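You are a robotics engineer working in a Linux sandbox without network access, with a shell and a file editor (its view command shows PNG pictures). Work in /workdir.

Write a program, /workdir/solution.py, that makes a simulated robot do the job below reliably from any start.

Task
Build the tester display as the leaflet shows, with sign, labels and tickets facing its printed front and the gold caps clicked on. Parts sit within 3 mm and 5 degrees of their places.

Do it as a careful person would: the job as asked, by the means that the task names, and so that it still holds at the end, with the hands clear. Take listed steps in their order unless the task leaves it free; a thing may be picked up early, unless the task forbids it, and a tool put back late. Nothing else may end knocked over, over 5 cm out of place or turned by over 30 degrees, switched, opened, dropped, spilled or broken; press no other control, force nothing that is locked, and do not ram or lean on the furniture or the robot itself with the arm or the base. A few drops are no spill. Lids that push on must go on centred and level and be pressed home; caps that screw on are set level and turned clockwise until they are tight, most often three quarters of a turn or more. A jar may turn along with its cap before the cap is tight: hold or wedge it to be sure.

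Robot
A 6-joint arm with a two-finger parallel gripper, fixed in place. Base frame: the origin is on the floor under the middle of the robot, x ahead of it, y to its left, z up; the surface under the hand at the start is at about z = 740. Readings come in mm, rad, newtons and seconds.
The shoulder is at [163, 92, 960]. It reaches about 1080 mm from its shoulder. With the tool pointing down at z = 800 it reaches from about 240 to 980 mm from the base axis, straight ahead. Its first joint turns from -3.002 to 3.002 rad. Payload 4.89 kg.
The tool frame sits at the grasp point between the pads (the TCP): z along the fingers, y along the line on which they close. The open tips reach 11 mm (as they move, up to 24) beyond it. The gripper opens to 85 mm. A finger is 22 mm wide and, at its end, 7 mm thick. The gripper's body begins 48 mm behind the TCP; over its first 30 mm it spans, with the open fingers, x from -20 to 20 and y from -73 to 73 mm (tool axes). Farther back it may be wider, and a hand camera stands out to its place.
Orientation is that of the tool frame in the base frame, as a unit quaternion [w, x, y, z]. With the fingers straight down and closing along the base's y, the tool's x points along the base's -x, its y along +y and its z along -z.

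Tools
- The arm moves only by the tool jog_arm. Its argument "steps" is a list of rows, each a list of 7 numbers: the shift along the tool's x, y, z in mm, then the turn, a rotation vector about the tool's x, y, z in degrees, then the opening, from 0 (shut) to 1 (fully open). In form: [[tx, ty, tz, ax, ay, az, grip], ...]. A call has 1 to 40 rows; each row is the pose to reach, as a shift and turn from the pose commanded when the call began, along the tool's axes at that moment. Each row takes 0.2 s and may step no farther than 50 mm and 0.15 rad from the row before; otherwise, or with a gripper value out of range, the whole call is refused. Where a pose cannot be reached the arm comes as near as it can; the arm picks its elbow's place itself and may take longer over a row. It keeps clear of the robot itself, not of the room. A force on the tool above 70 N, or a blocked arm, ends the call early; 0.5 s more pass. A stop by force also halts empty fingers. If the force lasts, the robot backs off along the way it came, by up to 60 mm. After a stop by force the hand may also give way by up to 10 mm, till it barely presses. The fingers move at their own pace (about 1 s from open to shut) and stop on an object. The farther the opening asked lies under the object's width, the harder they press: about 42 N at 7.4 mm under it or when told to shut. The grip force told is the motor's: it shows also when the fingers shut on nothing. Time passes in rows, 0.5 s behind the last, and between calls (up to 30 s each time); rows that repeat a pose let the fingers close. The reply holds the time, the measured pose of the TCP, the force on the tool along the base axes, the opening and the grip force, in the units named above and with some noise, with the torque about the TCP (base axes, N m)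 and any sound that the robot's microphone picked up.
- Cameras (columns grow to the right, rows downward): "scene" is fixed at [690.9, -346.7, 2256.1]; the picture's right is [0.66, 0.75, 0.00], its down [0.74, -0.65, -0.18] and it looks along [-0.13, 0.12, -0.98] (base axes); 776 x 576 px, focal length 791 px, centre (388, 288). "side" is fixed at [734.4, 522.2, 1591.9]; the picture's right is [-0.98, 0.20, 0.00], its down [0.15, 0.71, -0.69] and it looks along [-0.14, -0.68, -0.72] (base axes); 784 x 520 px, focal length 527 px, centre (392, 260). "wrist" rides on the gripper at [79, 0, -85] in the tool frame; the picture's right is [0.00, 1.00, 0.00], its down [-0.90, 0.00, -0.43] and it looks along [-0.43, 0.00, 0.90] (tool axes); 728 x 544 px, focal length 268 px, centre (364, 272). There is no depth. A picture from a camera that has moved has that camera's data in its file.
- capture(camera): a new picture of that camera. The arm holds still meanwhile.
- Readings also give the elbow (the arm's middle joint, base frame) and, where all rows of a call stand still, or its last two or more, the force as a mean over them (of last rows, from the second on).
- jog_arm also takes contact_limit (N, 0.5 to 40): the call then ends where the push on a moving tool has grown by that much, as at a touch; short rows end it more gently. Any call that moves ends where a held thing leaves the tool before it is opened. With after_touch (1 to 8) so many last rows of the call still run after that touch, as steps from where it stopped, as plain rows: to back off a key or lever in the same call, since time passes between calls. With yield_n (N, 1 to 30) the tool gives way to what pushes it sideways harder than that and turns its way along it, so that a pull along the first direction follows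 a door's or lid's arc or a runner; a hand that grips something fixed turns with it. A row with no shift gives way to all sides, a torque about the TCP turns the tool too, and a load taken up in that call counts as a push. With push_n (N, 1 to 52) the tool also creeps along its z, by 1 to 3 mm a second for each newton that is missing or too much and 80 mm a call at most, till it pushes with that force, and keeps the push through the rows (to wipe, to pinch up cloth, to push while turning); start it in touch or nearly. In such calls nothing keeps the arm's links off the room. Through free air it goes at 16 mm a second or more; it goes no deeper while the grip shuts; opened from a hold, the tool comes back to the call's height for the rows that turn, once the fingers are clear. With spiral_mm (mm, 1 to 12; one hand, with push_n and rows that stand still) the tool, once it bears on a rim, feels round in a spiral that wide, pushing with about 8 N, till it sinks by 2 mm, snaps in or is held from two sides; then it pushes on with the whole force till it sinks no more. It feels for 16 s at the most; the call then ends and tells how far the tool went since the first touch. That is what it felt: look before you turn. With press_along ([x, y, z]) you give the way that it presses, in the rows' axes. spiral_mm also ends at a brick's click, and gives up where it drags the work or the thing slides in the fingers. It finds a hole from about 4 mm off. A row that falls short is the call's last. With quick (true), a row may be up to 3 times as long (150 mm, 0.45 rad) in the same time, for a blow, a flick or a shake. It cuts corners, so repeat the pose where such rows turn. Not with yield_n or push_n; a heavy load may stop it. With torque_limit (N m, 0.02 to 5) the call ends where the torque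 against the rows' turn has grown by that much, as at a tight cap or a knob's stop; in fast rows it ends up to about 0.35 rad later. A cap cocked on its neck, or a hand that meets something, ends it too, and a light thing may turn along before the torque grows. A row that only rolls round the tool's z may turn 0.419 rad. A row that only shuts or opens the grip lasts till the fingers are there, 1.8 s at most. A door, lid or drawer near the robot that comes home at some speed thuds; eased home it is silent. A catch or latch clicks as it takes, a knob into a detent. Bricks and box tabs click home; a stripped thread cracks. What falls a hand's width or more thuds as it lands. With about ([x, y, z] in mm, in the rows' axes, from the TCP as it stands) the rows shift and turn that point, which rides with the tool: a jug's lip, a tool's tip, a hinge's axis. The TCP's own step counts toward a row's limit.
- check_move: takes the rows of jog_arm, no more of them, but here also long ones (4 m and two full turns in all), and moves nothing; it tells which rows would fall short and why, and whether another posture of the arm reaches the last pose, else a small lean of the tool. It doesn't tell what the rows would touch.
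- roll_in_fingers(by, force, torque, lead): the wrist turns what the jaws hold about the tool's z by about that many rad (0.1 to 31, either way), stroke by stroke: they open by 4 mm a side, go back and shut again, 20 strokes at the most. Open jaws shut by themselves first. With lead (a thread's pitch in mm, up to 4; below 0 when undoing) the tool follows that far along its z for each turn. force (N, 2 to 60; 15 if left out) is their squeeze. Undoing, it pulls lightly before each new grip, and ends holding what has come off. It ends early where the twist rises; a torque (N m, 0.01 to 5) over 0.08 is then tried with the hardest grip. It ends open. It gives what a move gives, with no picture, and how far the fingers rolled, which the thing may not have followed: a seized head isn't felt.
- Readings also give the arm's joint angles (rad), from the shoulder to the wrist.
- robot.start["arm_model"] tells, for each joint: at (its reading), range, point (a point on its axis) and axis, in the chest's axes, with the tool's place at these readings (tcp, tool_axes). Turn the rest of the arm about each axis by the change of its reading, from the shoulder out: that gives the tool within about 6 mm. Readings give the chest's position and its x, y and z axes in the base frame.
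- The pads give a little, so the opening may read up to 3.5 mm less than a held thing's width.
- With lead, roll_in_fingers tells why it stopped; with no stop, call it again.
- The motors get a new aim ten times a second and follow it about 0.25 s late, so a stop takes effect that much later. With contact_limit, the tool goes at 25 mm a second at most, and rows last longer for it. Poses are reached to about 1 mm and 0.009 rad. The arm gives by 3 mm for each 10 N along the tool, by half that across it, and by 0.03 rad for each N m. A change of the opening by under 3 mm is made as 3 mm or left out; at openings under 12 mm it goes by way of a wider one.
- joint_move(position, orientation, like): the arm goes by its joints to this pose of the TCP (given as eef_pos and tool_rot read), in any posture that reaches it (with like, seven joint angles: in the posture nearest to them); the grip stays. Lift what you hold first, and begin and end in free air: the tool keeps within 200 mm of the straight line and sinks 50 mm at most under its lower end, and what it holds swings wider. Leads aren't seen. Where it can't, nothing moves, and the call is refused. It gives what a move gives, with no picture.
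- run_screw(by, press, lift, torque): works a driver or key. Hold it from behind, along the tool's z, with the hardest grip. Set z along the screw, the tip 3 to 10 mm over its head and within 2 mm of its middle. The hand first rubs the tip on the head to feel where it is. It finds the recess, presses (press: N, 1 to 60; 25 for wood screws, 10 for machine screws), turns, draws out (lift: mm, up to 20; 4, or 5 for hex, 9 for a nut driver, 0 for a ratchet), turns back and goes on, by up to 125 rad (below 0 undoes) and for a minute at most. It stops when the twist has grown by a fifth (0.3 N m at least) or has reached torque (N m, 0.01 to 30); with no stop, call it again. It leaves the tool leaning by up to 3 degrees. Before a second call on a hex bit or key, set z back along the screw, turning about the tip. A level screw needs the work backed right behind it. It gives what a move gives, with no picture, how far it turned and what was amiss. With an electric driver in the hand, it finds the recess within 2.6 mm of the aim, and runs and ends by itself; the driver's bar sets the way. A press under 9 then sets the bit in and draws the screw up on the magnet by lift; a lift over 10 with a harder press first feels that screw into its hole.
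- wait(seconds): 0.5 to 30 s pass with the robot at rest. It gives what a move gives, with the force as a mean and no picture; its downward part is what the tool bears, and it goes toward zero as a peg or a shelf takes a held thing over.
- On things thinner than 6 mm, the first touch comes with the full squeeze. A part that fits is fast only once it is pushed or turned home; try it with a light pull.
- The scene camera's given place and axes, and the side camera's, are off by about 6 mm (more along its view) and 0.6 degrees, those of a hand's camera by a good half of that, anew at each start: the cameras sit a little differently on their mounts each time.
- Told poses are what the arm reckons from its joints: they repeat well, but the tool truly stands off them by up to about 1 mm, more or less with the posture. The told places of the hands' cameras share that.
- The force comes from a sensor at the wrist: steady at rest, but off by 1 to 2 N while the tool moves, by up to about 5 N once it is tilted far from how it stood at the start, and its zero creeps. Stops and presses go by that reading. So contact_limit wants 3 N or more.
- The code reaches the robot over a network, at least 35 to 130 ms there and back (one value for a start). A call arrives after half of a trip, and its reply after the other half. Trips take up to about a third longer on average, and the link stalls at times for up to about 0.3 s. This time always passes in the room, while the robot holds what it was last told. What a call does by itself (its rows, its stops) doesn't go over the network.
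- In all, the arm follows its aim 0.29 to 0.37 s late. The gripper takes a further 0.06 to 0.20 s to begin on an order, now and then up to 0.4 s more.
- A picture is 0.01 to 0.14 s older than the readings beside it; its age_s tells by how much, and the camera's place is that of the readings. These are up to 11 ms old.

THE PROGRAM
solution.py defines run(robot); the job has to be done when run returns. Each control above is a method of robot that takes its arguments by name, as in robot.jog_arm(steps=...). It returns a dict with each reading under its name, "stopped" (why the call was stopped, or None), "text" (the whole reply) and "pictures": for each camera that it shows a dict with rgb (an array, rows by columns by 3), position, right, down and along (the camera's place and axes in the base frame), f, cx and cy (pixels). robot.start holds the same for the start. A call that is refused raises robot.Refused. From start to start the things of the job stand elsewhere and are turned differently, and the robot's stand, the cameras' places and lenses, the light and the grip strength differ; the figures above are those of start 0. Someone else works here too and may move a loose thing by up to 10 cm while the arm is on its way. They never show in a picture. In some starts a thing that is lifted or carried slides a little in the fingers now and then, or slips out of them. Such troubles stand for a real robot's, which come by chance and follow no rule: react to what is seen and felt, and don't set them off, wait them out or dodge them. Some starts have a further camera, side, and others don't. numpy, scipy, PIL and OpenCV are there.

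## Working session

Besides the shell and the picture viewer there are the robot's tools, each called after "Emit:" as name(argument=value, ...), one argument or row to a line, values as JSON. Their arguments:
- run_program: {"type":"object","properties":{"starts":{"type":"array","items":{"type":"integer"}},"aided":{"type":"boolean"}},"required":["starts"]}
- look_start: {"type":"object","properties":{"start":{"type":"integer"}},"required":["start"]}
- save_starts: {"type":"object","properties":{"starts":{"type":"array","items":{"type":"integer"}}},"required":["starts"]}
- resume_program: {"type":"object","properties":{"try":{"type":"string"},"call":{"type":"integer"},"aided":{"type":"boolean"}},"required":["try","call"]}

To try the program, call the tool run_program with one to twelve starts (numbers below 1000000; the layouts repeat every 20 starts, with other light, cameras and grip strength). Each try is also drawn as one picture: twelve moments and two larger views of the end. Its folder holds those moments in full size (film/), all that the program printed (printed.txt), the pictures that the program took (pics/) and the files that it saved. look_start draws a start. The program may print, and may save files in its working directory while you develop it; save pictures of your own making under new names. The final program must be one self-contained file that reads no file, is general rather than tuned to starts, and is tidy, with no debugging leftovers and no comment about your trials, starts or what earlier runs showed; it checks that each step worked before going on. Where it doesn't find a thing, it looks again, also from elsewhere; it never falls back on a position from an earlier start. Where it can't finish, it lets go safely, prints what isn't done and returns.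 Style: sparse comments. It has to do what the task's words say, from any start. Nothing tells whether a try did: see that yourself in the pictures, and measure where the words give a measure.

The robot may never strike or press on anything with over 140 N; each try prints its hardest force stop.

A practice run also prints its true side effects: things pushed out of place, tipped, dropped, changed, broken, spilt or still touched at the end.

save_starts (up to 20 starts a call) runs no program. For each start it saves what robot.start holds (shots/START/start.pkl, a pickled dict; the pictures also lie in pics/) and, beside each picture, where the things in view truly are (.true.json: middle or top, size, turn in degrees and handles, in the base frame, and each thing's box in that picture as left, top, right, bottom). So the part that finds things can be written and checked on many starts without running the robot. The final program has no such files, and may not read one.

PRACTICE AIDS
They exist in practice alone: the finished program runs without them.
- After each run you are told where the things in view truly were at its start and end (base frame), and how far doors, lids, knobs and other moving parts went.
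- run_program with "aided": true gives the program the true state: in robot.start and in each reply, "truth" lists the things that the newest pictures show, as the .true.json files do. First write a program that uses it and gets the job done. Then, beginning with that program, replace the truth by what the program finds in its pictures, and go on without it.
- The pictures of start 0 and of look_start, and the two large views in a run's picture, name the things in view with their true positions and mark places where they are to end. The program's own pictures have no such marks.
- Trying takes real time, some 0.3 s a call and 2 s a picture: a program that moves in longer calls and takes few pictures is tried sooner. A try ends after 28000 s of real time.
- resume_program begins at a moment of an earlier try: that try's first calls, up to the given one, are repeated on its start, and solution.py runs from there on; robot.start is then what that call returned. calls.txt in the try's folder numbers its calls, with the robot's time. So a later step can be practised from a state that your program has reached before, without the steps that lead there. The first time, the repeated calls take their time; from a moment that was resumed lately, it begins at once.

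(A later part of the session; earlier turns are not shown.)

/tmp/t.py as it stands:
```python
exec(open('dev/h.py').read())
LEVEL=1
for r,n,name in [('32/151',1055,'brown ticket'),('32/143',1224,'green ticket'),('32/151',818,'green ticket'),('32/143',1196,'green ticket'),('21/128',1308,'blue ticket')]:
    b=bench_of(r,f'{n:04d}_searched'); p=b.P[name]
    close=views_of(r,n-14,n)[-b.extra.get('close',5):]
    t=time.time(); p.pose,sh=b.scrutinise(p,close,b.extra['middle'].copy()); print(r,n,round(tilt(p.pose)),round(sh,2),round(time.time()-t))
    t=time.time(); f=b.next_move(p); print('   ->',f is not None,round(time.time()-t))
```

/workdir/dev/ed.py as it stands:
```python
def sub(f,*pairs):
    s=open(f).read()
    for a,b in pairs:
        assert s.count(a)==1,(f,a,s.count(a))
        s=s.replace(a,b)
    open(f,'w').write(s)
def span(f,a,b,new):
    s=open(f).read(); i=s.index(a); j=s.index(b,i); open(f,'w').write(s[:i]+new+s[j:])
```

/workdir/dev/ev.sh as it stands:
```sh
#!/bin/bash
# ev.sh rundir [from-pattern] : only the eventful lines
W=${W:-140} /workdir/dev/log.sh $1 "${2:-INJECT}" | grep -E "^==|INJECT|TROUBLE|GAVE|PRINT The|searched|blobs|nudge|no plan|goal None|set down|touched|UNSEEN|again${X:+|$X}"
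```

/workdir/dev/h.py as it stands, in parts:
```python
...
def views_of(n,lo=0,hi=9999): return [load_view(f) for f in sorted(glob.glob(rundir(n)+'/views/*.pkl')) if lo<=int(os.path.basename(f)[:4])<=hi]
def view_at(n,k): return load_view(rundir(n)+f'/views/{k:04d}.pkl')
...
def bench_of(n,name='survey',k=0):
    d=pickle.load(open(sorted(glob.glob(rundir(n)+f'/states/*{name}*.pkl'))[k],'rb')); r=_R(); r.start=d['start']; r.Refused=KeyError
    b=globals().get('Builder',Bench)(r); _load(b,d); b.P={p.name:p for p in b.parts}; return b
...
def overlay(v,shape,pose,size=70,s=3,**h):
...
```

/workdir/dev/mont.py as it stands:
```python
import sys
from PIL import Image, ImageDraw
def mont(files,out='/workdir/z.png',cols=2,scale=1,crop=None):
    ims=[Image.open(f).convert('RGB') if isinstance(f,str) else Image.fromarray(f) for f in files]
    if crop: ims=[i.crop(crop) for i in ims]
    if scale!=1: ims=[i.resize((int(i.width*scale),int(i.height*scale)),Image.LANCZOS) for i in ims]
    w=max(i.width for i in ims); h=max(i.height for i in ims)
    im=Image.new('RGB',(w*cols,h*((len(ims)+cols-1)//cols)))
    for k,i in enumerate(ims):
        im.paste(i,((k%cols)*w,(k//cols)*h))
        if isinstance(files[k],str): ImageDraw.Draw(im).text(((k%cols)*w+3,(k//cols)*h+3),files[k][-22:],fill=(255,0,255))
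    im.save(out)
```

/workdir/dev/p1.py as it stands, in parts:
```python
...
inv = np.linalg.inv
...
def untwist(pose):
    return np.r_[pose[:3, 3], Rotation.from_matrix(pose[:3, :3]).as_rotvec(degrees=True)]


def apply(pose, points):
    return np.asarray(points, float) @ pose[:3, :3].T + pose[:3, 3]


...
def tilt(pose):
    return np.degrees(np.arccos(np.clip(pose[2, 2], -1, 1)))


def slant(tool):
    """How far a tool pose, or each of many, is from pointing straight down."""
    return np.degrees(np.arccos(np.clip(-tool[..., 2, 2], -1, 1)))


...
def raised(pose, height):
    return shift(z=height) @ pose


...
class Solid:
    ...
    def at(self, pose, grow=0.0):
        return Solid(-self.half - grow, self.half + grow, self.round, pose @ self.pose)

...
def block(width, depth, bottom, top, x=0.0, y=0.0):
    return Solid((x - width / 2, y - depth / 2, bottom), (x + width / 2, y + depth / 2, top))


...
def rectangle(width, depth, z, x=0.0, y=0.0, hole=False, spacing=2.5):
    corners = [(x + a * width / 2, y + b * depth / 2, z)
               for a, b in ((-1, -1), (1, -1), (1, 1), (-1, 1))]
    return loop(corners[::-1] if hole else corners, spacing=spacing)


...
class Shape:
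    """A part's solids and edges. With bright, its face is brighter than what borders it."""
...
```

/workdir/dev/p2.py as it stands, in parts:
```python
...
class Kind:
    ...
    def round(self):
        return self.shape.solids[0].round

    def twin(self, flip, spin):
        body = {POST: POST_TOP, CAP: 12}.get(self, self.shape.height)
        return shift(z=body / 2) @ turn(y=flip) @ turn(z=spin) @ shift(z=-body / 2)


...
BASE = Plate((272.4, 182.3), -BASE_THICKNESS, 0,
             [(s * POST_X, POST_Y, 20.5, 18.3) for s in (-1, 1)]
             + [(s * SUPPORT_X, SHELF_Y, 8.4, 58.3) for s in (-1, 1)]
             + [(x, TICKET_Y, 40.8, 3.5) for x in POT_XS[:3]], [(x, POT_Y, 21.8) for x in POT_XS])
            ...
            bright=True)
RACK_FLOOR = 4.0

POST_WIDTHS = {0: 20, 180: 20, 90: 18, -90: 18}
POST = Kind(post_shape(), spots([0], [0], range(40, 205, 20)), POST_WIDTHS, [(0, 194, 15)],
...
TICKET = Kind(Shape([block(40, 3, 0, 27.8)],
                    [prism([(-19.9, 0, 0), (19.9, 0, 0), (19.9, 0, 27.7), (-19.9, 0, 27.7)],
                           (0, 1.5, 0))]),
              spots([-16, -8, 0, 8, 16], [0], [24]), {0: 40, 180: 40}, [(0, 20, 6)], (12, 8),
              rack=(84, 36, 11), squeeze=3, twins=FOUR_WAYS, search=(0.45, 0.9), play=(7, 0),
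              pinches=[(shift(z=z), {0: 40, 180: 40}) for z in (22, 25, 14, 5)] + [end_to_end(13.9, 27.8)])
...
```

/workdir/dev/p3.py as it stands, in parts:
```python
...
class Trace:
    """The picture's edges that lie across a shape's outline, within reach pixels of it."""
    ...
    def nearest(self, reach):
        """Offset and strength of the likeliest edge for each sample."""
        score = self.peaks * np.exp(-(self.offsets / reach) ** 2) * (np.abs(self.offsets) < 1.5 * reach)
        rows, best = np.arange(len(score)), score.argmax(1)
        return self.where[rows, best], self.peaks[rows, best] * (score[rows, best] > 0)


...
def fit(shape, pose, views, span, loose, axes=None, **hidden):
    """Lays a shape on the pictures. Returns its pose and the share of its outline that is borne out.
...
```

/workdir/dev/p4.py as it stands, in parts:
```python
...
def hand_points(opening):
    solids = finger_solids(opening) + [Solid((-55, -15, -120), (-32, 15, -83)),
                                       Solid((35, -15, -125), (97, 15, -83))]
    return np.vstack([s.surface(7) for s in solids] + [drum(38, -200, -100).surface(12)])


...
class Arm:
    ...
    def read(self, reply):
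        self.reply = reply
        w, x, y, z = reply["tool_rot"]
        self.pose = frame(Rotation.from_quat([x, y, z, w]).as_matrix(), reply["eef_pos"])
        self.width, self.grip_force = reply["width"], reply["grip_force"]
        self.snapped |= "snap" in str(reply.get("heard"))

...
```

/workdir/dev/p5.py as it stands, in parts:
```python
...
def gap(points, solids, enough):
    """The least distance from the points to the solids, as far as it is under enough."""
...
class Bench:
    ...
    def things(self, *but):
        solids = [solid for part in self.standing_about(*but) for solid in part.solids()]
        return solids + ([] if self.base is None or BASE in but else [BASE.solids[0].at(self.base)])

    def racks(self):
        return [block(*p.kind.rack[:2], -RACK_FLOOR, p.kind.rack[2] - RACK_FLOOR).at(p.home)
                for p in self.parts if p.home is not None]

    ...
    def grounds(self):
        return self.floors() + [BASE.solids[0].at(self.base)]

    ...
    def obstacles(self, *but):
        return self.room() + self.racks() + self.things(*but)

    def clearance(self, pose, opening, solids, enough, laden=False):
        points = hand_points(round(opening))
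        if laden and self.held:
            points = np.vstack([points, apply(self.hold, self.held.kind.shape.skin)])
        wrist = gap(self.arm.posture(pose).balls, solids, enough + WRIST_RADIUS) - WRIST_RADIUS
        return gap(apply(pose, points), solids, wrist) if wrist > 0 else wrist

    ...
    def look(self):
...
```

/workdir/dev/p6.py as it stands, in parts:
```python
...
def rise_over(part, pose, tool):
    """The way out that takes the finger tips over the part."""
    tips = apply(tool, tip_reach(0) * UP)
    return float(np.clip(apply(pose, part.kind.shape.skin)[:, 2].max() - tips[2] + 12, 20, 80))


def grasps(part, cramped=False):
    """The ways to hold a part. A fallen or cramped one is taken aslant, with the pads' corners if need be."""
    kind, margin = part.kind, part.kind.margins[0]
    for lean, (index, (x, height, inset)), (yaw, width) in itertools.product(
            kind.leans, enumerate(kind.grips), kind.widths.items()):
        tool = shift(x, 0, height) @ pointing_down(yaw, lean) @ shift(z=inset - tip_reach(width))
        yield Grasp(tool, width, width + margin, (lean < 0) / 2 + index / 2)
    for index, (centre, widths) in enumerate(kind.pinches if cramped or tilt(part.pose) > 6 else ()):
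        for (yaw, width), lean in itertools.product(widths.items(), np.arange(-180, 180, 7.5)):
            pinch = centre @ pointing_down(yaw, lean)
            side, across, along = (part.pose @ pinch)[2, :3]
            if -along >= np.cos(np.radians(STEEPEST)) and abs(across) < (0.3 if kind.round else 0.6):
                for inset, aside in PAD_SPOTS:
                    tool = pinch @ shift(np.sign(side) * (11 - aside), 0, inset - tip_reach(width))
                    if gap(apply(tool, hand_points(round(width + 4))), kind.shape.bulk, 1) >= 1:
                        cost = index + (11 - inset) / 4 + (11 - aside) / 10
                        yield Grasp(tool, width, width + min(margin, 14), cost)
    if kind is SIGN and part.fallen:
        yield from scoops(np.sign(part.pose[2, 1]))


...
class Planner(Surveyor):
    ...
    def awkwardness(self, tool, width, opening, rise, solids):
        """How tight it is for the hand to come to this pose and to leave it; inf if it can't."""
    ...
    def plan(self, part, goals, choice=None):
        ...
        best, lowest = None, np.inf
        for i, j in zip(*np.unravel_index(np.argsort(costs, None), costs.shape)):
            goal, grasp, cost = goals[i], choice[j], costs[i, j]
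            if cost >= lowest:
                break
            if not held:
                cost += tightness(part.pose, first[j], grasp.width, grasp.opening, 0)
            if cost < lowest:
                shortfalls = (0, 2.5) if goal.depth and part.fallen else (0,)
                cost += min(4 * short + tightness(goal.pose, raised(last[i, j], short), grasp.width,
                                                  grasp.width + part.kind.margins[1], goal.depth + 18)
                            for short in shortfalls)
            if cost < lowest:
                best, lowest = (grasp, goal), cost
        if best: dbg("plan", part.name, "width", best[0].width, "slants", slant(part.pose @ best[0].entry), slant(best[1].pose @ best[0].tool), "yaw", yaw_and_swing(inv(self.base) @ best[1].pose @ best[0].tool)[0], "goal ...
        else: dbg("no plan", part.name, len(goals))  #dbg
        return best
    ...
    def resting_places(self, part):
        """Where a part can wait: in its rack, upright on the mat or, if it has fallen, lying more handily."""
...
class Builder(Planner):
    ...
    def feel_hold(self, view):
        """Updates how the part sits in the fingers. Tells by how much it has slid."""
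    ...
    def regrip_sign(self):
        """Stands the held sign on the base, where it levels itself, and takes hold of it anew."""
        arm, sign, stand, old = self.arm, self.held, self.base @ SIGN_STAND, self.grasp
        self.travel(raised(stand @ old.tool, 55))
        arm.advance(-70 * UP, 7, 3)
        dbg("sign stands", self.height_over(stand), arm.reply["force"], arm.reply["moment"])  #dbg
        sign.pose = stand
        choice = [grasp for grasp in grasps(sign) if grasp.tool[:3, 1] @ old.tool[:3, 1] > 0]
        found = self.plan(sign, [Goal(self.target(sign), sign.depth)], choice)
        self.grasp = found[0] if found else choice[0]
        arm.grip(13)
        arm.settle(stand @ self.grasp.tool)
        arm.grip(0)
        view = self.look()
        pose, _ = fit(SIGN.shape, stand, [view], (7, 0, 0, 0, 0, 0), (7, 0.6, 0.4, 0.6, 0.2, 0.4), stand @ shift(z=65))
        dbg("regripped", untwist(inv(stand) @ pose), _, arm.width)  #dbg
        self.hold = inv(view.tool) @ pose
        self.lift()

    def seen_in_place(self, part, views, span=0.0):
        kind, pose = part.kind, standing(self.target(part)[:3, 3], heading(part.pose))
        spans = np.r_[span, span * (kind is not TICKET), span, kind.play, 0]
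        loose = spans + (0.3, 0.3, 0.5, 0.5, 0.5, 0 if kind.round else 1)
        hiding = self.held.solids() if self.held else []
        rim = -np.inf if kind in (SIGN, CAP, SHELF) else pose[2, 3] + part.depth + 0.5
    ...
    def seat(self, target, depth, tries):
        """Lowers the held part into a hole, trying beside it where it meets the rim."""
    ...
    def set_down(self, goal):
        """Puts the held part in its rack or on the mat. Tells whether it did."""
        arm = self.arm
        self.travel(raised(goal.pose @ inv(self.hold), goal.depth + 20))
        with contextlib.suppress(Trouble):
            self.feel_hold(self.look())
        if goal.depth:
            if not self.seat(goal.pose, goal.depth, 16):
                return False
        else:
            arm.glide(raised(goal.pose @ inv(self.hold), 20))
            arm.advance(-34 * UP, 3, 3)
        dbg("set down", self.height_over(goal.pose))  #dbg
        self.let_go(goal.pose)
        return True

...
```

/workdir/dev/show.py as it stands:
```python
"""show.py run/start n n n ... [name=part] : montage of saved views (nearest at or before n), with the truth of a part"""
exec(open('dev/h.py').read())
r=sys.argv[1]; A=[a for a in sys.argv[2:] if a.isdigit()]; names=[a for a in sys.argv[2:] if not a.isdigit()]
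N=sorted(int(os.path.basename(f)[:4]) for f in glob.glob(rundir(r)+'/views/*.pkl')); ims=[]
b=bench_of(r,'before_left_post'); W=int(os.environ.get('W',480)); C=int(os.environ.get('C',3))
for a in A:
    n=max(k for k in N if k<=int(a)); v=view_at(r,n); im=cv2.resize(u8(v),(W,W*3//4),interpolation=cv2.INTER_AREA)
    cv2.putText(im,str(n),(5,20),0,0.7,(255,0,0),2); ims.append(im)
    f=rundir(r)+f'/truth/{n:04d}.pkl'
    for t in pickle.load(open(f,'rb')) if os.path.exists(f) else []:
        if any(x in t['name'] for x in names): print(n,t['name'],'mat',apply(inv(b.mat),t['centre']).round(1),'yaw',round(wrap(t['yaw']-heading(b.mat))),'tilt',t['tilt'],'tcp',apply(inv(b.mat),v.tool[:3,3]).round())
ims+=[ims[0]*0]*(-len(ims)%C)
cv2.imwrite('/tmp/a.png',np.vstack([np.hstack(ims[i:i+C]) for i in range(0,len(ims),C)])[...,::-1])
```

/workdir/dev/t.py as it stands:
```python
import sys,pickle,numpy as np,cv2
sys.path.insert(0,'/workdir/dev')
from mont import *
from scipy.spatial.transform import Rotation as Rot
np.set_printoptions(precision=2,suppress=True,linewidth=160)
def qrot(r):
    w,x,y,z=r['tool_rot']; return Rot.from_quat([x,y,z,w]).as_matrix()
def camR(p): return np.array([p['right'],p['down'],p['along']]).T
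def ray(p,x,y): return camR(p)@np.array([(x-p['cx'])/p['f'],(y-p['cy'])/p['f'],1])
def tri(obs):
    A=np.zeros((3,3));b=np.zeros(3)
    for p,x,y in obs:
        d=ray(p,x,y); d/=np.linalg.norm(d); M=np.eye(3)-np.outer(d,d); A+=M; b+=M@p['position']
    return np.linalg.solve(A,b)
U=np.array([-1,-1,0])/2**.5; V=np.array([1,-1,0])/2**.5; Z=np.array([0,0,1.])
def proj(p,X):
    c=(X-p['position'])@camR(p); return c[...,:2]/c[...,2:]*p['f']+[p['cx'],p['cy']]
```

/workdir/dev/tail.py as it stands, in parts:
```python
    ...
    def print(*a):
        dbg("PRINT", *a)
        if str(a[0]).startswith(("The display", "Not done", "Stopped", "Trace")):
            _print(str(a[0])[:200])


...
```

```bash
cd /workdir; export OMP_NUM_THREADS=1 OPENBLAS_NUM_THREADS=1; python3 - <<'E'
exec(open('/workdir/dev/ed.py').read())
sub('dev/p6.py',("shortfalls = (0, 2.5) if goal.depth and part.fallen else (0,)","shortfalls = (0, 2.5) if part.fallen and (goal.depth or tilt(goal.pose) > 20) else (0,)"))
E
python3 /tmp/t.py | cut -c1-170; cat dev/drop_t.py | head -70
```

```text
searched brown ticket [ 223.96 -125.68   20.57] 168.23 0.94
32/151 1055 168 0.94 8
no plan brown ticket 1
no plan brown ticket 182
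   -> False 4
searched green ticket [ 298.96 -125.78   17.55] 178.81 0.64
32/143 1224 180 0.64 5
no plan green ticket 1
no plan green ticket 182
   -> False 7
searched green ticket [ 299.66 -125.81   17.93] 0.00 0.98
32/151 818 0 0.98 5
plan green ticket width 40 slants 0.00 0.00 yaw 0.00 goal 0 [-101.  -13.   18.    0.    0.   -0.] 0.10
   -> True 0
searched green ticket [151.41 -68.16   1.81] 90.58 1.05
32/143 1196 90 1.05 7
plan green ticket width 40 slants 30.00 60.00 yaw 0.00 goal 0 [-102.  -12.   18.    0.   -0.   -0.] 28.43
   -> True 1
searched blue ticket [ 373.47 -126.81   17.21] 177.52 0.99
21/128 1308 180 0.99 8
no plan blue ticket 1
no plan blue ticket 182
   -> False 7
"""drop_t.py lo hi [kinds] : planner + router on random resting poses (no vision, no physics)"""
exec(open('dev/h.py').read())
LEVEL=int(os.environ.get('L',0))
def _jog(self,poses,**o):
    self.aim=self.pose=poses[-1]; self.width=self.opening if _B.held is None else _B.grasp.width
Arm.jog=_jog
ATT={'post':{'lying':[turn(x=90)@turn(z=s) for s in (0,90,180,270)]},
 'sign':{'up':[turn(x=-90)],'down':[turn(x=90)]},
 'cap':{'upright':[turn()],'side':[turn(x=90)],'dome':[turn(x=120)],'over':[turn(x=180)]},
 'support':{'flat':[turn(y=90),turn(y=-90)],'edge':[turn(x=90),turn(x=-90)],'upright':[turn()]},
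 'shelf':{'upright':[turn()],'side':[turn(x=90),turn(x=-90)],'over':[turn(x=180)]},
 'tester':{'lying':[turn(x=90)@turn(z=s) for s in range(0,360,40)],'upright':[turn()]},
 'pot':{'upright':[turn()],'side':[turn(x=90)@turn(z=s) for s in range(0,360,40)],'over':[turn(x=180)]},
 'cup':{'upright':[turn()],'side':[turn(x=90)],'over':[turn(x=180)]},
 'ticket':{'up':[turn(x=-90)],'down':[turn(x=90)]}}
def case(seed,kinds):
    rng=np.random.default_rng(seed); kind=kinds[seed%len(kinds)]
    while 1:
        run=rng.choice([r for r in sorted(glob.glob('runs/031_*')+glob.glob('runs/028_*')) if '283' not in r])
        name=rng.choice([p.name for p in leaflet() if p.name.endswith(kind)])
        b=bench_of(run[5:8]+'/'+run.split('start')[1],'before_'+name.replace(' ','_')); p=b.P[name]
        if p.pose is None or p.done or p.fallen or b.held: continue
        att=rng.choice([a for a in ATT[kind] if not os.environ.get('ATT') or a in os.environ['ATT']]); R=ATT[kind][att][rng.integers(len(ATT[kind][att]))]; sh=p.kind.shape
        a,z=apply(inv(b.mat),p.pose[:3,3]),apply(inv(b.mat),b.target(p)[:3,3])
        for _ in range(300):
            xy=(a+(z-a)*rng.uniform(0,1))[:2]+rng.normal(0,40,2); yaw=rng.uniform(-180,180) if kind not in('sign','shelf') else rng.normal(0,25)
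            pose=b.mat@shift(*xy)@turn(z=yaw)@R@shift(*-sh.middle); mid=pose[:3,3]+pose[:3,:3]@sh.middle
            on=BASE.distance(apply(inv(b.base),[np.r_[mid[:2],b.base[2,3]-5]]))[0]<-4.9
            if abs(xy[1])>(155 if not on else 999): continue
            pose=raised(pose,(b.base[2,3] if on else b.mat[2,3])-apply(pose,sh.skin)[:,2].min()); sk=apply(pose,sh.skin)
            if gap(sk,b.things(p,BASE)+b.racks(),3)>0.5 and (on or gap(sk,[BASE.solids[0].at(b.base)],3)>0.5):
                p.pose=pose; return b,p,f'{seed} {run[-3:]} {name} {att} {"base" if on else "mat"} {(xy-apply(inv(b.mat),b.base[:3,3])[:2]).round()} {yaw:.0f}'
def play(b,p):
    global _B; _B=b; arm=b.arm; log=[]; arm.opening=arm.width=85
    for step in range(9):
        keep=p.pose
        arm.aim=arm.pose=b.vantage(b.base[:3,3],420,0,20); arm.opening=arm.width=85
        try:
            f=None if p.fallen and len(p.misses)>1 else b.next_move(p)
            if f is None:
                p.misses=(); arm.reply={'stopped':None}; b.nudge(p); log.append('nudge')
                mid=apply(p.pose,p.kind.shape.middle); on=BASE.distance(apply(inv(b.base),[np.r_[mid[:2],b.base[2,3]-5]]))[0]<0
                if not on and gap(apply(p.pose,p.kind.shape.skin)-10*UP,[BASE.solids[0].at(b.base)],1)>0: p.pose=raised(p.pose,b.mat[2,3]-apply(p.pose,p.kind.shape.skin)[:,2].min())
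                continue
            g,goal=f; arm.opening=arm.width=g.opening; tool=p.pose@g.entry
            try: b.travel(shift(*rise_over(p,p.pose,tool)*way_out(tool))@tool)
            except NoWay: p.misses+=(tool,); log.append('NOWAY-to'); continue
            b.held,b.hold,b.grasp,p.misses=p,inv(g.tool),g,(); arm.width=g.width
            arm.aim=arm.pose=shift(*(36*way_out(tool) if g.entry is g.tool else 80*UP))@tool
            try: b.travel(raised(goal.pose@g.tool,goal.depth+18+37*(p.kind is SIGN)))
            except NoWay:
                log.append('NOWAY-laden'); f2=b.plan(p,b.resting_places(p))
                if f2 is None: b.held=None; continue
                goal=f2[1]
            b.held=None; p.pose=goal.pose
            if goal.spin is not None: return 'ok',log
            log.append('rack' if goal.depth else 'stand' if tilt(goal.pose)<20 else 'bed')
        except Trouble as t: b.held=None; return 'FAIL',log+[str(t)[:22]]
    return 'FAIL',log
if __name__=='__main__':
    kinds=sys.argv[3].split(',') if len(sys.argv)>3 else list(ATT)
    for seed in range(int(sys.argv[1]),int(sys.argv[2])):
        b,p,txt=case(seed,kinds); t=time.time(); r,log=play(b,p); _print(r,txt,'|',*log,f'{time.time()-t:.0f}s',flush=True)
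```

```bash
cd /workdir; export OMP_NUM_THREADS=1 OPENBLAS_NUM_THREADS=1; cat > /tmp/t2.py <<'E'
exec(open('dev/h.py').read())
LEVEL=0
r,n,name='32/143',1224,'green ticket'
b=bench_of(r,f'{n:04d}_searched'); p=b.P[name]
p.pose=p.home@p.kind.twin(180,0)
G=list(grasps(p)); print(len(G))
solids=b.obstacles(p,BASE)+[BASE.solids[0].at(raised(b.base,-2))]
goals=[g for g in b.resting_places(p) if tilt(g.pose)>20]; print(len(goals), set(round(tilt(g.pose)) for g in goals))
for g in G:
    t=p.pose@g.entry; s=slant(t)
    if 27<s<62:
        a=b.awkwardness(t,g.width,g.opening,rise_over(p,p.pose,t),solids)
        if a<np.inf:
            ends=[e.pose@g.tool for e in goals if slant(e.pose@g.tool)<62]
            if ends: print(round(s),g.tool[:3,3].round(),round(a,1),len(ends),round(slant(ends[0])),'ground',round(gap(apply(ends[0],hand_points(40)),b.grounds(),9),1),min(b.awkwardness(raised(e,2.5),40,48,18,solids) for e in ends[:20]))
E
python3 /tmp/t2.py | head -60; sed -n '/def clearance/,/def vantage/p' dev/p5.py | head -20
```

```text
844
120 {90}
30 [ 0.  3. -7.] 4.1 60 60 ground -12.8 inf
30 [ 0.  2. -9.] 1.4 60 60 ground -12.7 inf
38 [ 0.  5. -6.] 4.5 60 53 ground -12.4 inf
38 [ 0.  5. -9.] 1.6 60 53 ground -12.7 inf
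45 [ 0.  8. -5.] 5.0 60 45 ground -5.1 inf
45 [ 0.  8. -8.] 1.7 60 45 ground -5.1 inf
52 [ 0. 11. -4.] 5.3 60 38 ground -4.1 inf
52 [ 0. 11. -6.] 1.9 60 38 ground -3.8 inf
30 [ 0. -3. -7.] 4.1 60 60 ground -29.2 inf
30 [ 0. -2. -9.] 1.4 60 60 ground -29.8 inf
30 [-0. -3. -7.] 4.1 60 60 ground -12.8 inf
30 [-0. -2. -9.] 1.4 60 60 ground -12.7 inf
60 [ 0. 13. -3.] 5.6 60 30 ground -3.9 inf
60 [ 0. 13. -5.] 2.0 60 30 ground -4.5 inf
52 [ 0. 11. -4.] 5.3 60 38 ground -7.4 inf
52 [ 0. 11. -6.] 1.9 60 38 ground -7.1 inf
45 [ 0.  8. -5.] 5.0 60 45 ground -12.0 inf
45 [ 0.  8. -8.] 1.7 60 45 ground -12.0 inf
38 [ 0.  5. -6.] 4.5 60 53 ground -12.9 inf
38 [ 0.  5. -9.] 1.6 60 53 ground -12.8 inf
30 [ 0.  3. -7.] 4.1 60 60 ground -29.2 inf
30 [ 0.  2. -9.] 1.4 60 60 ground -29.8 inf
30 [ 0.  6. -5.] 10.7 60 60 ground -12.9 inf
30 [  0.   4. -10.] 0.6 60 60 ground -12.4 inf
30 [  0.   6. -12.] 0.0 60 60 ground -12.6 inf
30 [  0.   3. -16.] 0.0 60 60 ground -12.8 inf
30 [  0.  10. -13.] 0.0 60 60 ground -12.5 inf
30 [  0.   2. -18.] 0.0 60 60 ground -12.9 inf
38 [ 0.  7. -4.] 15.5 60 53 ground -10.9 inf
38 [  0.   6. -10.] 0.8 60 53 ground -11.7 inf
38 [  0.   9. -11.] 0.2 60 53 ground -9.3 inf
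38 [  0.   5. -15.] 0.0 60 53 ground -12.4 inf
38 [  0.  13. -11.] 0.0 60 53 ground -5.3 inf
38 [  0.   5. -18.] 0.0 60 53 ground -12.7 inf
45 [ 0.  8. -3.] 19.7 60 45 ground -5.1 inf
45 [ 0.  8. -9.] 1.0 60 45 ground -5.1 inf
45 [  0.  11. -10.] 0.4 60 45 ground -3.8 inf
45 [  0.   8. -14.] 0.0 60 45 ground -5.1 inf
45 [  0.  15. -10.] 0.5 60 45 ground -3.6 inf
45 [  0.   8. -17.] 0.0 60 45 ground -5.1 inf
52 [ 0.  9. -2.] 20.7 60 38 ground -4.9 inf
52 [ 0. 10. -8.] 1.0 60 38 ground -4.2 inf
52 [ 0. 12. -8.] 0.6 60 38 ground -4.0 inf
52 [  0.  11. -13.] 0.0 60 38 ground -4.1 inf
52 [ 0. 16. -8.] 1.0 60 38 ground -3.2 inf
52 [  0.  11. -15.] 0.0 60 38 ground -3.8 inf
30 [ 0. -6. -5.] 10.7 60 60 ground -26.3 inf
30 [  0.  -4. -10.] 0.6 60 60 ground -27.8 inf
30 [  0.  -6. -12.] 0.0 60 60 ground -25.7 inf
30 [  0.  -3. -16.] 0.0 60 60 ground -29.2 inf
30 [  0. -10. -13.] 0.0 60 60 ground -21.7 inf
30 [  0.  -2. -18.] 0.0 60 60 ground -29.8 inf
30 [-0. -6. -5.] 10.7 60 60 ground -12.9 inf
30 [ -0.  -4. -10.] 0.6 60 60 ground -12.4 inf
30 [ -0.  -6. -12.] 0.0 60 60 ground -12.6 inf
30 [ -0.  -3. -16.] 0.0 60 60 ground -12.8 inf
30 [ -0. -10. -13.] 0.0 60 60 ground -12.5 inf
30 [ -0.  -2. -18.] 0.0 60 60 ground -12.9 inf
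    def clearance(self, pose, opening, solids, enough, laden=False):
        points = hand_points(round(opening))
        if laden and self.held:
            points = np.vstack([points, apply(self.hold, self.held.kind.shape.skin)])
        wrist = gap(self.arm.posture(pose).balls, solids, enough + WRIST_RADIUS) - WRIST_RADIUS
        return gap(apply(pose, points), solids, wrist) if wrist > 0 else wrist

    def within_reach(self, pose):
        inward = unit((self.arm.shoulder - pose[:3, 3]) * (1, 1, 0))
        for _ in range(60):
            if self.arm.posture(pose).stretch > 0.965:
                pose = shift(*10 * inward) @ pose
        return pose

    def routes(self, start, goal):
        """Ways from start to goal: straight, over the top, by the front, and then any way round."""
        yield [goal]
        top = max(start[2, 3], goal[2, 3])
        forward = -self.mat[:3, 1]
        options = itertools.product((0, 30, 70, 120, 180, 250, 330), (0, 50, 90, 150), (0, 50, 150))
```

```bash
cd /workdir; export OMP_NUM_THREADS=1 OPENBLAS_NUM_THREADS=1; python3 - <<'E'
exec(open('/workdir/dev/ed.py').read())
sub('dev/p6.py',("shortfalls = (0, 2.5) if part.fallen and (goal.depth or tilt(goal.pose) > 20) else (0,)","shortfalls = (0, 2.5) if goal.depth and part.fallen else (0,)"),
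("""            side, across, along = (part.pose @ pinch)[2, :3]
""","""            side, across, along = (part.pose @ pinch)[2, :3]
            if kind is TICKET and tilt(part.pose) > 150:
                side = -side    # the other corner will be the lower when it is laid down
"""))
E
python3 /tmp/t.py | cut -c1-170
```

```text
searched brown ticket [ 223.96 -125.68   20.57] 168.23 0.94
32/151 1055 168 0.94 9
no plan brown ticket 1
no plan brown ticket 182
   -> False 2
searched green ticket [ 298.96 -125.78   17.55] 178.81 0.64
32/143 1224 180 0.64 6
no plan green ticket 1
plan green ticket width 40 slants 30.00 60.00 yaw 0.00 goal None [ 300.   -6.    1.   -0. -127.  127.] 58.15
plan green ticket width 40 slants 45.00 45.00 yaw 0.00 goal 0 [-102.  -12.   18.    0.   -0.   -0.] 16.80
   -> True 3
searched green ticket [ 299.66 -125.81   17.93] 0.00 0.98
32/151 818 0 0.98 6
plan green ticket width 40 slants 0.00 0.00 yaw 0.00 goal 0 [-101.  -13.   18.    0.    0.   -0.] 0.10
   -> True 0
searched green ticket [151.41 -68.16   1.81] 90.58 1.05
32/143 1196 90 1.05 9
plan green ticket width 40 slants 30.00 60.00 yaw 0.00 goal 0 [-102.  -12.   18.    0.   -0.   -0.] 28.43
   -> True 1
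searched blue ticket [ 373.47 -126.81   17.21] 177.52 0.99
21/128 1308 180 0.99 10
no plan blue ticket 1
plan blue ticket width 40 slants 30.00 60.00 yaw -30.00 goal None [ 247.   -8.    1.  -30. -110.  110.] 58.02
plan blue ticket width 40 slants 52.50 37.50 yaw -0.00 goal 0 [-38. -13.  18.   0.  -0.  -0.] 14.33
   -> True 4
```

```bash
cd /workdir; export OMP_NUM_THREADS=1 OPENBLAS_NUM_THREADS=1; cat > /tmp/t2.py <<'E'
exec(open('dev/h.py').read())
LEVEL=0
b=bench_of('32/151','1056_before'); p=b.P['brown ticket']
print(untwist(inv(b.mat)@p.pose), p.pose[2,:3])
G=list(grasps(p)); print(len(G))
solids=b.obstacles(p,BASE)+[BASE.solids[0].at(raised(b.base,-2))]
goals=[g for g in b.resting_places(p) if tilt(g.pose)>20]; print(len(goals), set(round(tilt(g.pose)) for g in goals))
for g in G:
    t=p.pose@g.entry; s=slant(t)
    ends=[e.pose@g.tool for e in goals if slant(e.pose@g.tool)<62]
    if s<62 and ends:
        gr=max(gap(apply(e,hand_points(40)),b.grounds(),9) for e in ends[:4])
        if gr>-0.8: print(round(s),g.tool[:3,3].round(),round(slant(ends[0])),'ground',round(gr,1),'start',round(b.clearance(t,g.opening,solids,9),1),[round(gap(apply(t,hand_points(52)),[s],9),1) for s in b.racks()[-1:]],b.awkwardness(t,g.width,g.opening,rise_over(p,p.pose,t),solids))
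E
python3 /tmp/t2.py | head -40
```

```text
[ 221.12 -125.75   34.19   -0.1   168.23    0.41] [-0.2   0.   -0.98]
844
120 {90}
32 [ 0. 19.  9.] 60 ground -0.3 start -5.0 [np.float64(-5.0)] inf
39 [ 0. 20. 11.] 53 ground -0.4 start -5.5 [np.float64(-5.5)] inf
46 [ 0. 22. 14.] 45 ground -0.4 start -5.3 [np.float64(-5.3)] inf
53 [ 0. 23. 17.] 38 ground -0.4 start -4.9 [np.float64(-4.9)] inf
60 [ 0. 23. 20.] 30 ground -0.3 start -5.3 [np.float64(-5.3)] inf
61 [  0. -23.  20.] 30 ground -0.3 start -100.6 [np.float64(-5.4)] inf
54 [  0. -23.  17.] 38 ground -0.4 start -78.7 [np.float64(-5.0)] inf
46 [  0. -22.  14.] 45 ground -0.4 start -52.0 [np.float64(-5.4)] inf
32 [ -0. -19.   9.] 60 ground -0.3 start -2.8 [np.float64(-5.0)] inf
39 [ -0. -20.  11.] 53 ground -0.4 start -28.7 [np.float64(-5.5)] inf
46 [ -0. -22.  14.] 45 ground -0.4 start -52.0 [np.float64(-5.4)] inf
54 [ -0. -23.  17.] 38 ground -0.4 start -78.7 [np.float64(-5.0)] inf
61 [ -0. -23.  20.] 30 ground -0.3 start -100.6 [np.float64(-5.4)] inf
60 [ 0. 23. 20.] 30 ground -0.3 start -5.3 [np.float64(-5.3)] inf
53 [ 0. 23. 17.] 38 ground -0.4 start -4.9 [np.float64(-4.9)] inf
46 [ 0. 22. 14.] 45 ground -0.4 start -5.3 [np.float64(-5.3)] inf
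32 [ 0. 19. 12.] 60 ground -0.3 start -5.5 [np.float64(-5.5)] inf
39 [ 0. 20. 14.] 53 ground -0.4 start -5.4 [np.float64(-5.4)] inf
46 [ 0. 22. 17.] 45 ground -0.4 start -5.2 [np.float64(-5.2)] inf
53 [ 0. 23. 20.] 38 ground -0.4 start -5.4 [np.float64(-5.4)] inf
60 [ 0. 23. 23.] 30 ground -0.3 start -5.2 [np.float64(-5.2)] inf
61 [  0. -23.  23.] 30 ground -0.3 start -100.6 [np.float64(-5.1)] inf
54 [  0. -23.  20.] 38 ground -0.4 start -81.6 [np.float64(-5.5)] inf
46 [  0. -22.  17.] 45 ground -0.4 start -51.9 [np.float64(-5.1)] inf
32 [ -0. -19.  12.] 60 ground -0.3 start -2.8 [np.float64(-5.4)] inf
39 [ -0. -20.  14.] 53 ground -0.4 start -28.6 [np.float64(-5.5)] inf
46 [ -0. -22.  17.] 45 ground -0.4 start -51.9 [np.float64(-5.1)] inf
54 [ -0. -23.  20.] 38 ground -0.4 start -81.6 [np.float64(-5.5)] inf
61 [ -0. -23.  23.] 30 ground -0.3 start -100.6 [np.float64(-5.1)] inf
60 [ 0. 23. 23.] 30 ground -0.3 start -5.2 [np.float64(-5.2)] inf
53 [ 0. 23. 20.] 38 ground -0.4 start -5.4 [np.float64(-5.4)] inf
46 [ 0. 22. 17.] 45 ground -0.4 start -5.2 [np.float64(-5.2)] inf
32 [ 0. 19.  1.] 60 ground -0.3 start -3.9 [np.float64(-3.9)] inf
39 [ 0. 20.  3.] 53 ground -0.4 start -5.4 [np.float64(-5.4)] inf
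46 [ 0. 22.  6.] 45 ground -0.4 start -5.4 [np.float64(-5.4)] inf
53 [ 0. 23.  9.] 38 ground -0.4 start -4.2 [np.float64(-4.2)] inf
60 [ 0. 23. 12.] 30 ground -0.3 start -4.9 [np.float64(-4.9)] inf
```

```bash
cd /workdir; export OMP_NUM_THREADS=1 OPENBLAS_NUM_THREADS=1; python3 - <<'E'
exec(open('/workdir/dev/ed.py').read())
sub('dev/p6.py',("shortfalls = (0, 2.5) if goal.depth and part.fallen else (0,)","shortfalls = {0, part.fallen * (2.5 if goal.depth else 5 * (tilt(goal.pose) > 20))}"),
("""            if kind is TICKET and tilt(part.pose) > 150:
                side = -side    # the other corner will be the lower when it is laid down
""",""))
E
python3 /tmp/t.py | cut -c1-170
```

```text
searched brown ticket [ 223.96 -125.68   20.57] 168.23 0.94
32/151 1055 168 0.94 10
no plan brown ticket 1
plan brown ticket width 40 slants 60.44 30.00 yaw 30.00 goal None [ 287.  -32.    2.   30. -110. -110.] 83.13
no plan brown ticket 1
plan brown ticket width 40 slants 45.00 45.00 yaw 0.03 goal None [ 225. -126.    4.   -0.   -0.   -0.] 19.15
   -> True 6
searched green ticket [ 298.96 -125.78   17.55] 178.81 0.64
32/143 1224 180 0.64 6
no plan green ticket 1
plan green ticket width 40 slants 60.00 30.00 yaw -0.00 goal None [300. -34.   2. -90.   0.  -0.] 76.23
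plan green ticket width 40 slants 60.00 30.00 yaw 0.00 goal 0 [-102.  -12.   18.    0.   -0.   -0.] 13.09
   -> True 9
searched green ticket [ 299.66 -125.81   17.93] 0.00 0.98
32/151 818 0 0.98 6
plan green ticket width 40 slants 0.00 0.00 yaw 0.00 goal 0 [-101.  -13.   18.    0.    0.   -0.] 0.10
   -> True 0
searched green ticket [151.41 -68.16   1.81] 90.58 1.05
32/143 1196 90 1.05 8
plan green ticket width 40 slants 30.00 60.00 yaw 0.00 goal 0 [-102.  -12.   18.    0.   -0.   -0.] 28.43
   -> True 1
searched blue ticket [ 373.47 -126.81   17.21] 177.52 0.99
21/128 1308 180 0.99 9
no plan blue ticket 1
plan blue ticket width 40 slants 60.00 30.00 yaw 30.00 goal None [ 307.  -32.    2.   30. -110. -110.] 76.58
no plan blue ticket 1
plan blue ticket width 40 slants 60.00 30.00 yaw 0.38 goal None [ 374. -126.    4.   -0.   -0. -180.] 16.84
   -> True 10
```

```bash
cd /workdir; export OMP_NUM_THREADS=1 OPENBLAS_NUM_THREADS=1; cat > /tmp/t2.py <<'E'
exec(open('dev/h.py').read())
LEVEL=0
ims=[]
for r,st,n,name in [('32/151','0935_before',947,'brown ticket'),('32/143','1197_before',1210,'green ticket'),('32/149','1311_before',None,'green ticket'),('32/147','0703_before',None,'blue ticket'),('32/141','1042_before',None,'blue ticket')]:
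    b=bench_of(r,st); p=b.P[name]
    vs=[view_at(r,n)] if n else views_of(r,int(st[:4]),int(st[:4])+6)[:1]
    for w,d,z in ((40.8,3.5,7),(41.5,4,7),(42,4,7),(42,5,7),(41,4,8),(41,4,6)):
        S=Shape([block(w,d,0,z)],[rectangle(w,d,z,hole=True,spacing=1.2)],bright=True)
        pose,sh=fit(S,p.home,vs,(3,3,0,0,0,1.5),(3,3,0,0,0,1))
        print(r,w,d,z,untwist(inv(p.home)@pose).round(2),round(sh,2))
        if w==40.8 and sh>0: ims.append(overlay(vs[0],S,pose,50,4))
cv2.imwrite('/tmp/a.png',np.hstack(ims)[...,::-1])
E
python3 /tmp/t2.py | head -40
```

```text
32/151 40.8 3.5 7 [-0.52 -0.87  0.   -0.   -0.   -0.18] 1.0
32/151 41.5 4 7 [-0.69 -0.87 -0.    0.   -0.   -0.17] 1.0
32/151 42 4 7 [-0.5  -0.87 -0.    0.   -0.   -0.17] 0.97
32/151 42 5 7 [-0.55 -0.4  -0.    0.   -0.   -0.09] 0.55
32/151 41 4 8 [-0.66  0.49 -0.    0.   -0.   -0.15] 1.0
32/151 41 4 6 [-0.42 -2.23  0.    0.   -0.   -0.17] 0.96
32/143 40.8 3.5 7 [-0.09 -0.72  0.   -0.    0.    0.06] 0.65
32/143 41.5 4 7 [ 0.21 -0.52  0.    0.    0.    0.06] 0.88
32/143 42 4 7 [ 0.23 -0.52 -0.    0.    0.    0.04] 0.87
32/143 42 5 7 [ 0.21 -0.05 -0.    0.    0.    0.03] 0.55
32/143 41 4 8 [ 0.2  -0.23  0.    0.    0.    0.04] 0.88
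32/143 41 4 6 [-0.13 -0.81  0.   -0.    0.    0.06] 0.82
32/149 40.8 3.5 7 [ 0.05 -0.5   0.   -0.    0.    0.29] 0.82
32/149 41.5 4 7 [ 0.01 -0.58 -0.    0.    0.    0.49] 0.84
32/149 42 4 7 [-0.05 -0.58 -0.    0.    0.    0.5 ] 0.84
32/149 42 5 7 [-0.08 -1.02 -0.    0.    0.    0.46] 0.78
32/149 41 4 8 [-1.81 -0.38 -0.    0.    0.    0.53] 0.85
32/149 41 4 6 [ 2.04 -0.79  0.    0.    0.    0.47] 0.82
32/147 40.8 3.5 7 [-0. -0.  0.  0.  0. -0.] 0.0
32/147 41.5 4 7 [-0. -0.  0.  0.  0. -0.] 0.0
32/147 42 4 7 [-0. -0.  0.  0.  0. -0.] 0.0
32/147 42 5 7 [-0. -0.  0.  0.  0. -0.] 0.0
32/147 41 4 8 [-0. -0.  0.  0.  0. -0.] 0.0
32/147 41 4 6 [-0. -0.  0.  0.  0. -0.] 0.0
32/141 40.8 3.5 7 [ 0.  0.  0.  0.  0. -0.] 0.0
32/141 41.5 4 7 [ 0.  0.  0.  0.  0. -0.] 0.0
32/141 42 4 7 [ 0.  0.  0.  0.  0. -0.] 0.0
32/141 42 5 7 [ 0.  0.  0.  0.  0. -0.] 0.0
32/141 41 4 8 [ 0.  0.  0.  0.  0. -0.] 0.0
32/141 41 4 6 [ 0.  0.  0.  0.  0. -0.] 0.0
```

View /tmp/a.png

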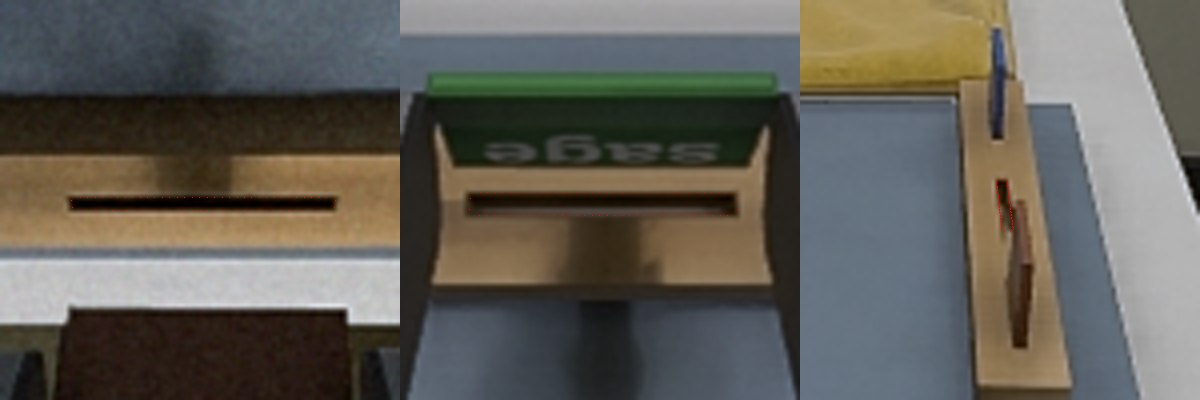

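```bash
cd /workdir; export OMP_NUM_THREADS=1 OPENBLAS_NUM_THREADS=1; cat > /tmp/t2.py <<'E'
exec(open('dev/h.py').read())
LEVEL=0
for r,st,lo,hi,name in [('32/151','0935_before',1034,1041,'green ticket'),('32/151','0935_before',1034,1041,'blue ticket'),('32/151','0935_before',1046,1055,'green ticket'),('32/145','0850_before',840,849,'green ticket'),('32/147','0703_before',693,702,'green ticket')]:
    b=bench_of(r,st); p=b.P[name]; vs=views_of(r,lo,hi)
    for w,d in ((41,3.6),(41.5,4),(42,4),(42,4.5)):
        S=Shape([block(w,d,0,7)],[rectangle(w,d,7,hole=True,spacing=1.0)],bright=True)
        pose,sh=fit(S,p.home,vs,(2,2,2,0,0,1),(3,3,3,0,0,1),blockers=b.things())
        res=np.hstack([Trace(v,S,pose,1.5,blockers=b.things()).nearest(1.2) for v in vs if len(Trace(v,S,pose,1.5,blockers=b.things()).points)])
        print(r,name,w,d,untwist(inv(p.home)@pose).round(2)[[0,1,2,5]],round(sh,2),np.round(np.median(res[0]),2),np.round(np.mean(abs(res[0])),2))
E
python3 /tmp/t2.py | head -40
```

```text
32/151 green ticket 41 3.6 [-0.38  0.69  0.81  0.09] 0.79 0.25 0.46
32/151 green ticket 41.5 4 [-0.11  0.89  0.52 -0.06] 1.0 0.14 0.27
32/151 green ticket 42 4 [-0.02  0.9   0.48 -0.07] 0.99 0.14 0.27
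32/151 green ticket 42 4.5 [-0.02  0.94  0.59 -0.15] 0.99 -0.23 0.29
32/151 blue ticket 41 3.6 [-0.28 -0.81  1.08  0.3 ] 0.9 0.14 0.27
32/151 blue ticket 41.5 4 [ 0.04 -0.72  0.94  0.21] 1.0 -0.12 0.23
32/151 blue ticket 42 4 [ 0.11 -0.72  0.91  0.2 ] 0.99 -0.15 0.24
32/151 blue ticket 42 4.5 [ 0.31 -0.64  0.66  0.1 ] 0.99 -0.39 0.37
32/151 green ticket 41 3.6 [-0.29  0.83  0.87 -0.08] 0.84 0.17 0.37
32/151 green ticket 41.5 4 [-0.12  0.92  0.59 -0.02] 0.97 -0.06 0.26
32/151 green ticket 42 4 [-0.09  0.93  0.56 -0.02] 0.97 -0.06 0.28
32/151 green ticket 42 4.5 [-0.07  1.09  0.62  0.05] 0.72 -0.24 0.45
32/145 green ticket 41 3.6 [-0.01 -0.49  1.33  0.19] 1.0 -0.21 0.2
32/145 green ticket 41.5 4 [ 1.17 -1.24  0.51  0.28] 0.98 -0.45 0.49
32/145 green ticket 42 4 [ 0.31 -1.01  0.79  0.3 ] 0.98 -0.45 0.44
32/145 green ticket 42 4.5 [ 1.68 -0.96  0.28  0.29] 0.54 -0.41 1.05
32/147 green ticket 41 3.6 [-0.47  0.05  0.65 -0.14] 1.0 0.1 0.22
32/147 green ticket 41.5 4 [-0.28  0.01  0.49 -0.13] 1.0 -0.1 0.19
32/147 green ticket 42 4 [-0.06 -0.05  0.42 -0.11] 1.0 -0.11 0.2
32/147 green ticket 42 4.5 [-0.13 -0.41  0.17  0.03] 0.82 -0.38 0.47
```

```bash
cd /workdir; export OMP_NUM_THREADS=1 OPENBLAS_NUM_THREADS=1; python3 - <<'E'
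exec(open('/workdir/dev/ed.py').read())
sub('dev/p2.py',("RACK_FLOOR = 4.0\n","RACK_FLOOR = 4.0\nTICKET_RACK_SLOT = Shape([block(41.5, 4, 0, 7.7)], [rectangle(41.5, 4, 7.7, hole=True, spacing=1.2)], bright=True)\n"))
sub('dev/p6.py',("""        with contextlib.suppress(Trouble):
            self.feel_hold(self.look())
        if goal.depth:
            if not self.seat(goal.pose, goal.depth, 16):
""","""        view = self.look()
        with contextlib.suppress(Trouble):
            self.feel_hold(view)
        if goal.depth and self.held.kind is TICKET:
            slot, share = fit(TICKET_RACK_SLOT, goal.pose, [view], (2, 2, 0, 0, 0, 1), (3, 3, 0, 0, 0, 1),
                              blockers=self.things())
            dbg("rack slot", untwist(inv(goal.pose) @ slot), share)  #dbg
            goal.pose = slot if share > 0.7 else goal.pose
        if goal.depth:
            if not self.seat(goal.pose, goal.depth, 16):
"""))
E
sed -n '/def standing_about/,/def racks/p' dev/p5.py; dev/ev.sh 023_start214 "#" | cut -c1-150 | head -30
```

```text
    def standing_about(self, *but):
        return [p for p in self.parts if p.pose is not None and p is not self.held and p not in but]

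    def things(self, *but):
        solids = [solid for part in self.standing_about(*but) for solid in part.solids()]
        return solids + ([] if self.base is None or BASE in but else [BASE.solids[0].at(self.base)])

    def racks(self):
== 023_start214
#127 PRINT The left cap hasn't clicked.
#416 plan green ticket width 40 slants 0.16 0.12 yaw 0.00 goal None [-101. -12. 18. 0 0 -0.] 0.01
#418 plan green ticket width 40 slants 0.17 0.24 yaw 0.00 goal None [-101. -12. 18. 0 0 -0.] 0.02
#495 UNSEEN green ticket 0.36
#495 PRINT The green ticket isn't to be seen in its place.
#511 blobs [[1.47 [-100. -11. 38.]] [0.46 [-364. 195. -2.]]]
#521 searched green ticket [-100.66 -10.97 37.61] 176.16 0.60
#533 no plan green ticket 1
#533 no plan green ticket 182
#533 nudge [-100.66 -10.97 51.61] [-12.97 -48.29 0.] True 10.00
#565 blobs [[1.13 [-100. -11. 38.]] [0.44 [-368. 195. -1.]]]
#611 blobs [[1.12 [-101. -11. 38.]] [0.44 [-369. 197. -2.]]]
#621 searched green ticket [-100.71 -10.88 37.86] 175.76 0.63
#644 no plan green ticket 1
#644 no plan green ticket 182
#644 nudge [-100.71 -10.88 51.86] [-12.97 -48.29 0.] True 10.00
#676 blobs [[1.13 [-100. -11. 38.]] [0.44 [-368. 194. -1.]]]
#686 searched green ticket [-100.76 -10.91 37.89] 175.68 0.62
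#709 no plan green ticket 1
#709 no plan green ticket 182
#709 nudge [-100.76 -10.91 51.89] [21.11 -45.33 0.] True 10.00
#741 blobs [[1.13 [-100. -12. 38.]] [0.42 [-366. 195. -2.]]]
#787 blobs [[1.13 [-101. -12. 38.]] [0.42 [-365. 196. -2.]]]
#820 TROUBLE the green ticket isn't to be found
#836 blobs [[1.13 [-100. -11. 38.]] [0.43 [-362. 194. -2.]]]
#855 searched green ticket [-100.68 -11.05 37.69] 176.15 0.59
#878 no plan green ticket 1
#878 no plan green ticket 182
#878 nudge [-100.68 -11.05 51.69] [4.33 -49.81 0.] True 10.00
```

```bash
cd /workdir; export OMP_NUM_THREADS=1 OPENBLAS_NUM_THREADS=1; python3 dev/find_t.py 23/214:521 23/214:621 | cut -c1-150; W=520 python3 dev/show.py 32/144 546 554 556 558 560 565 "purple" | cut -c1-150
```

```text
23/214:521 green ticket 5v 11s share 0.54 tilt 176 at [-101.  -11.   38.]
23/214:621 green ticket 5v 11s share 0.51 tilt 176 at [-101.  -11.   38.]
546 purple tester mat [ 70.9 141.3  70.4] yaw 8 tilt 155 tcp [-318.  -47.  319.]
554 purple tester mat [ 70.9 141.3  70.4] yaw 8 tilt 155 tcp [ 66. 124. 248.]
556 purple tester mat [ 70.9 141.3  70.4] yaw 8 tilt 155 tcp [ 77. 119. 287.]
558 purple tester mat [ 70.9 141.3  70.4] yaw 8 tilt 155 tcp [ 88.  87. 249.]
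560 purple tester mat [ 70.9 141.3  70.4] yaw 8 tilt 155 tcp [ 91. 132. 247.]
565 purple tester mat [ 70.9 141.3  70.4] yaw 8 tilt 155 tcp [ 75.  73. 222.]
```

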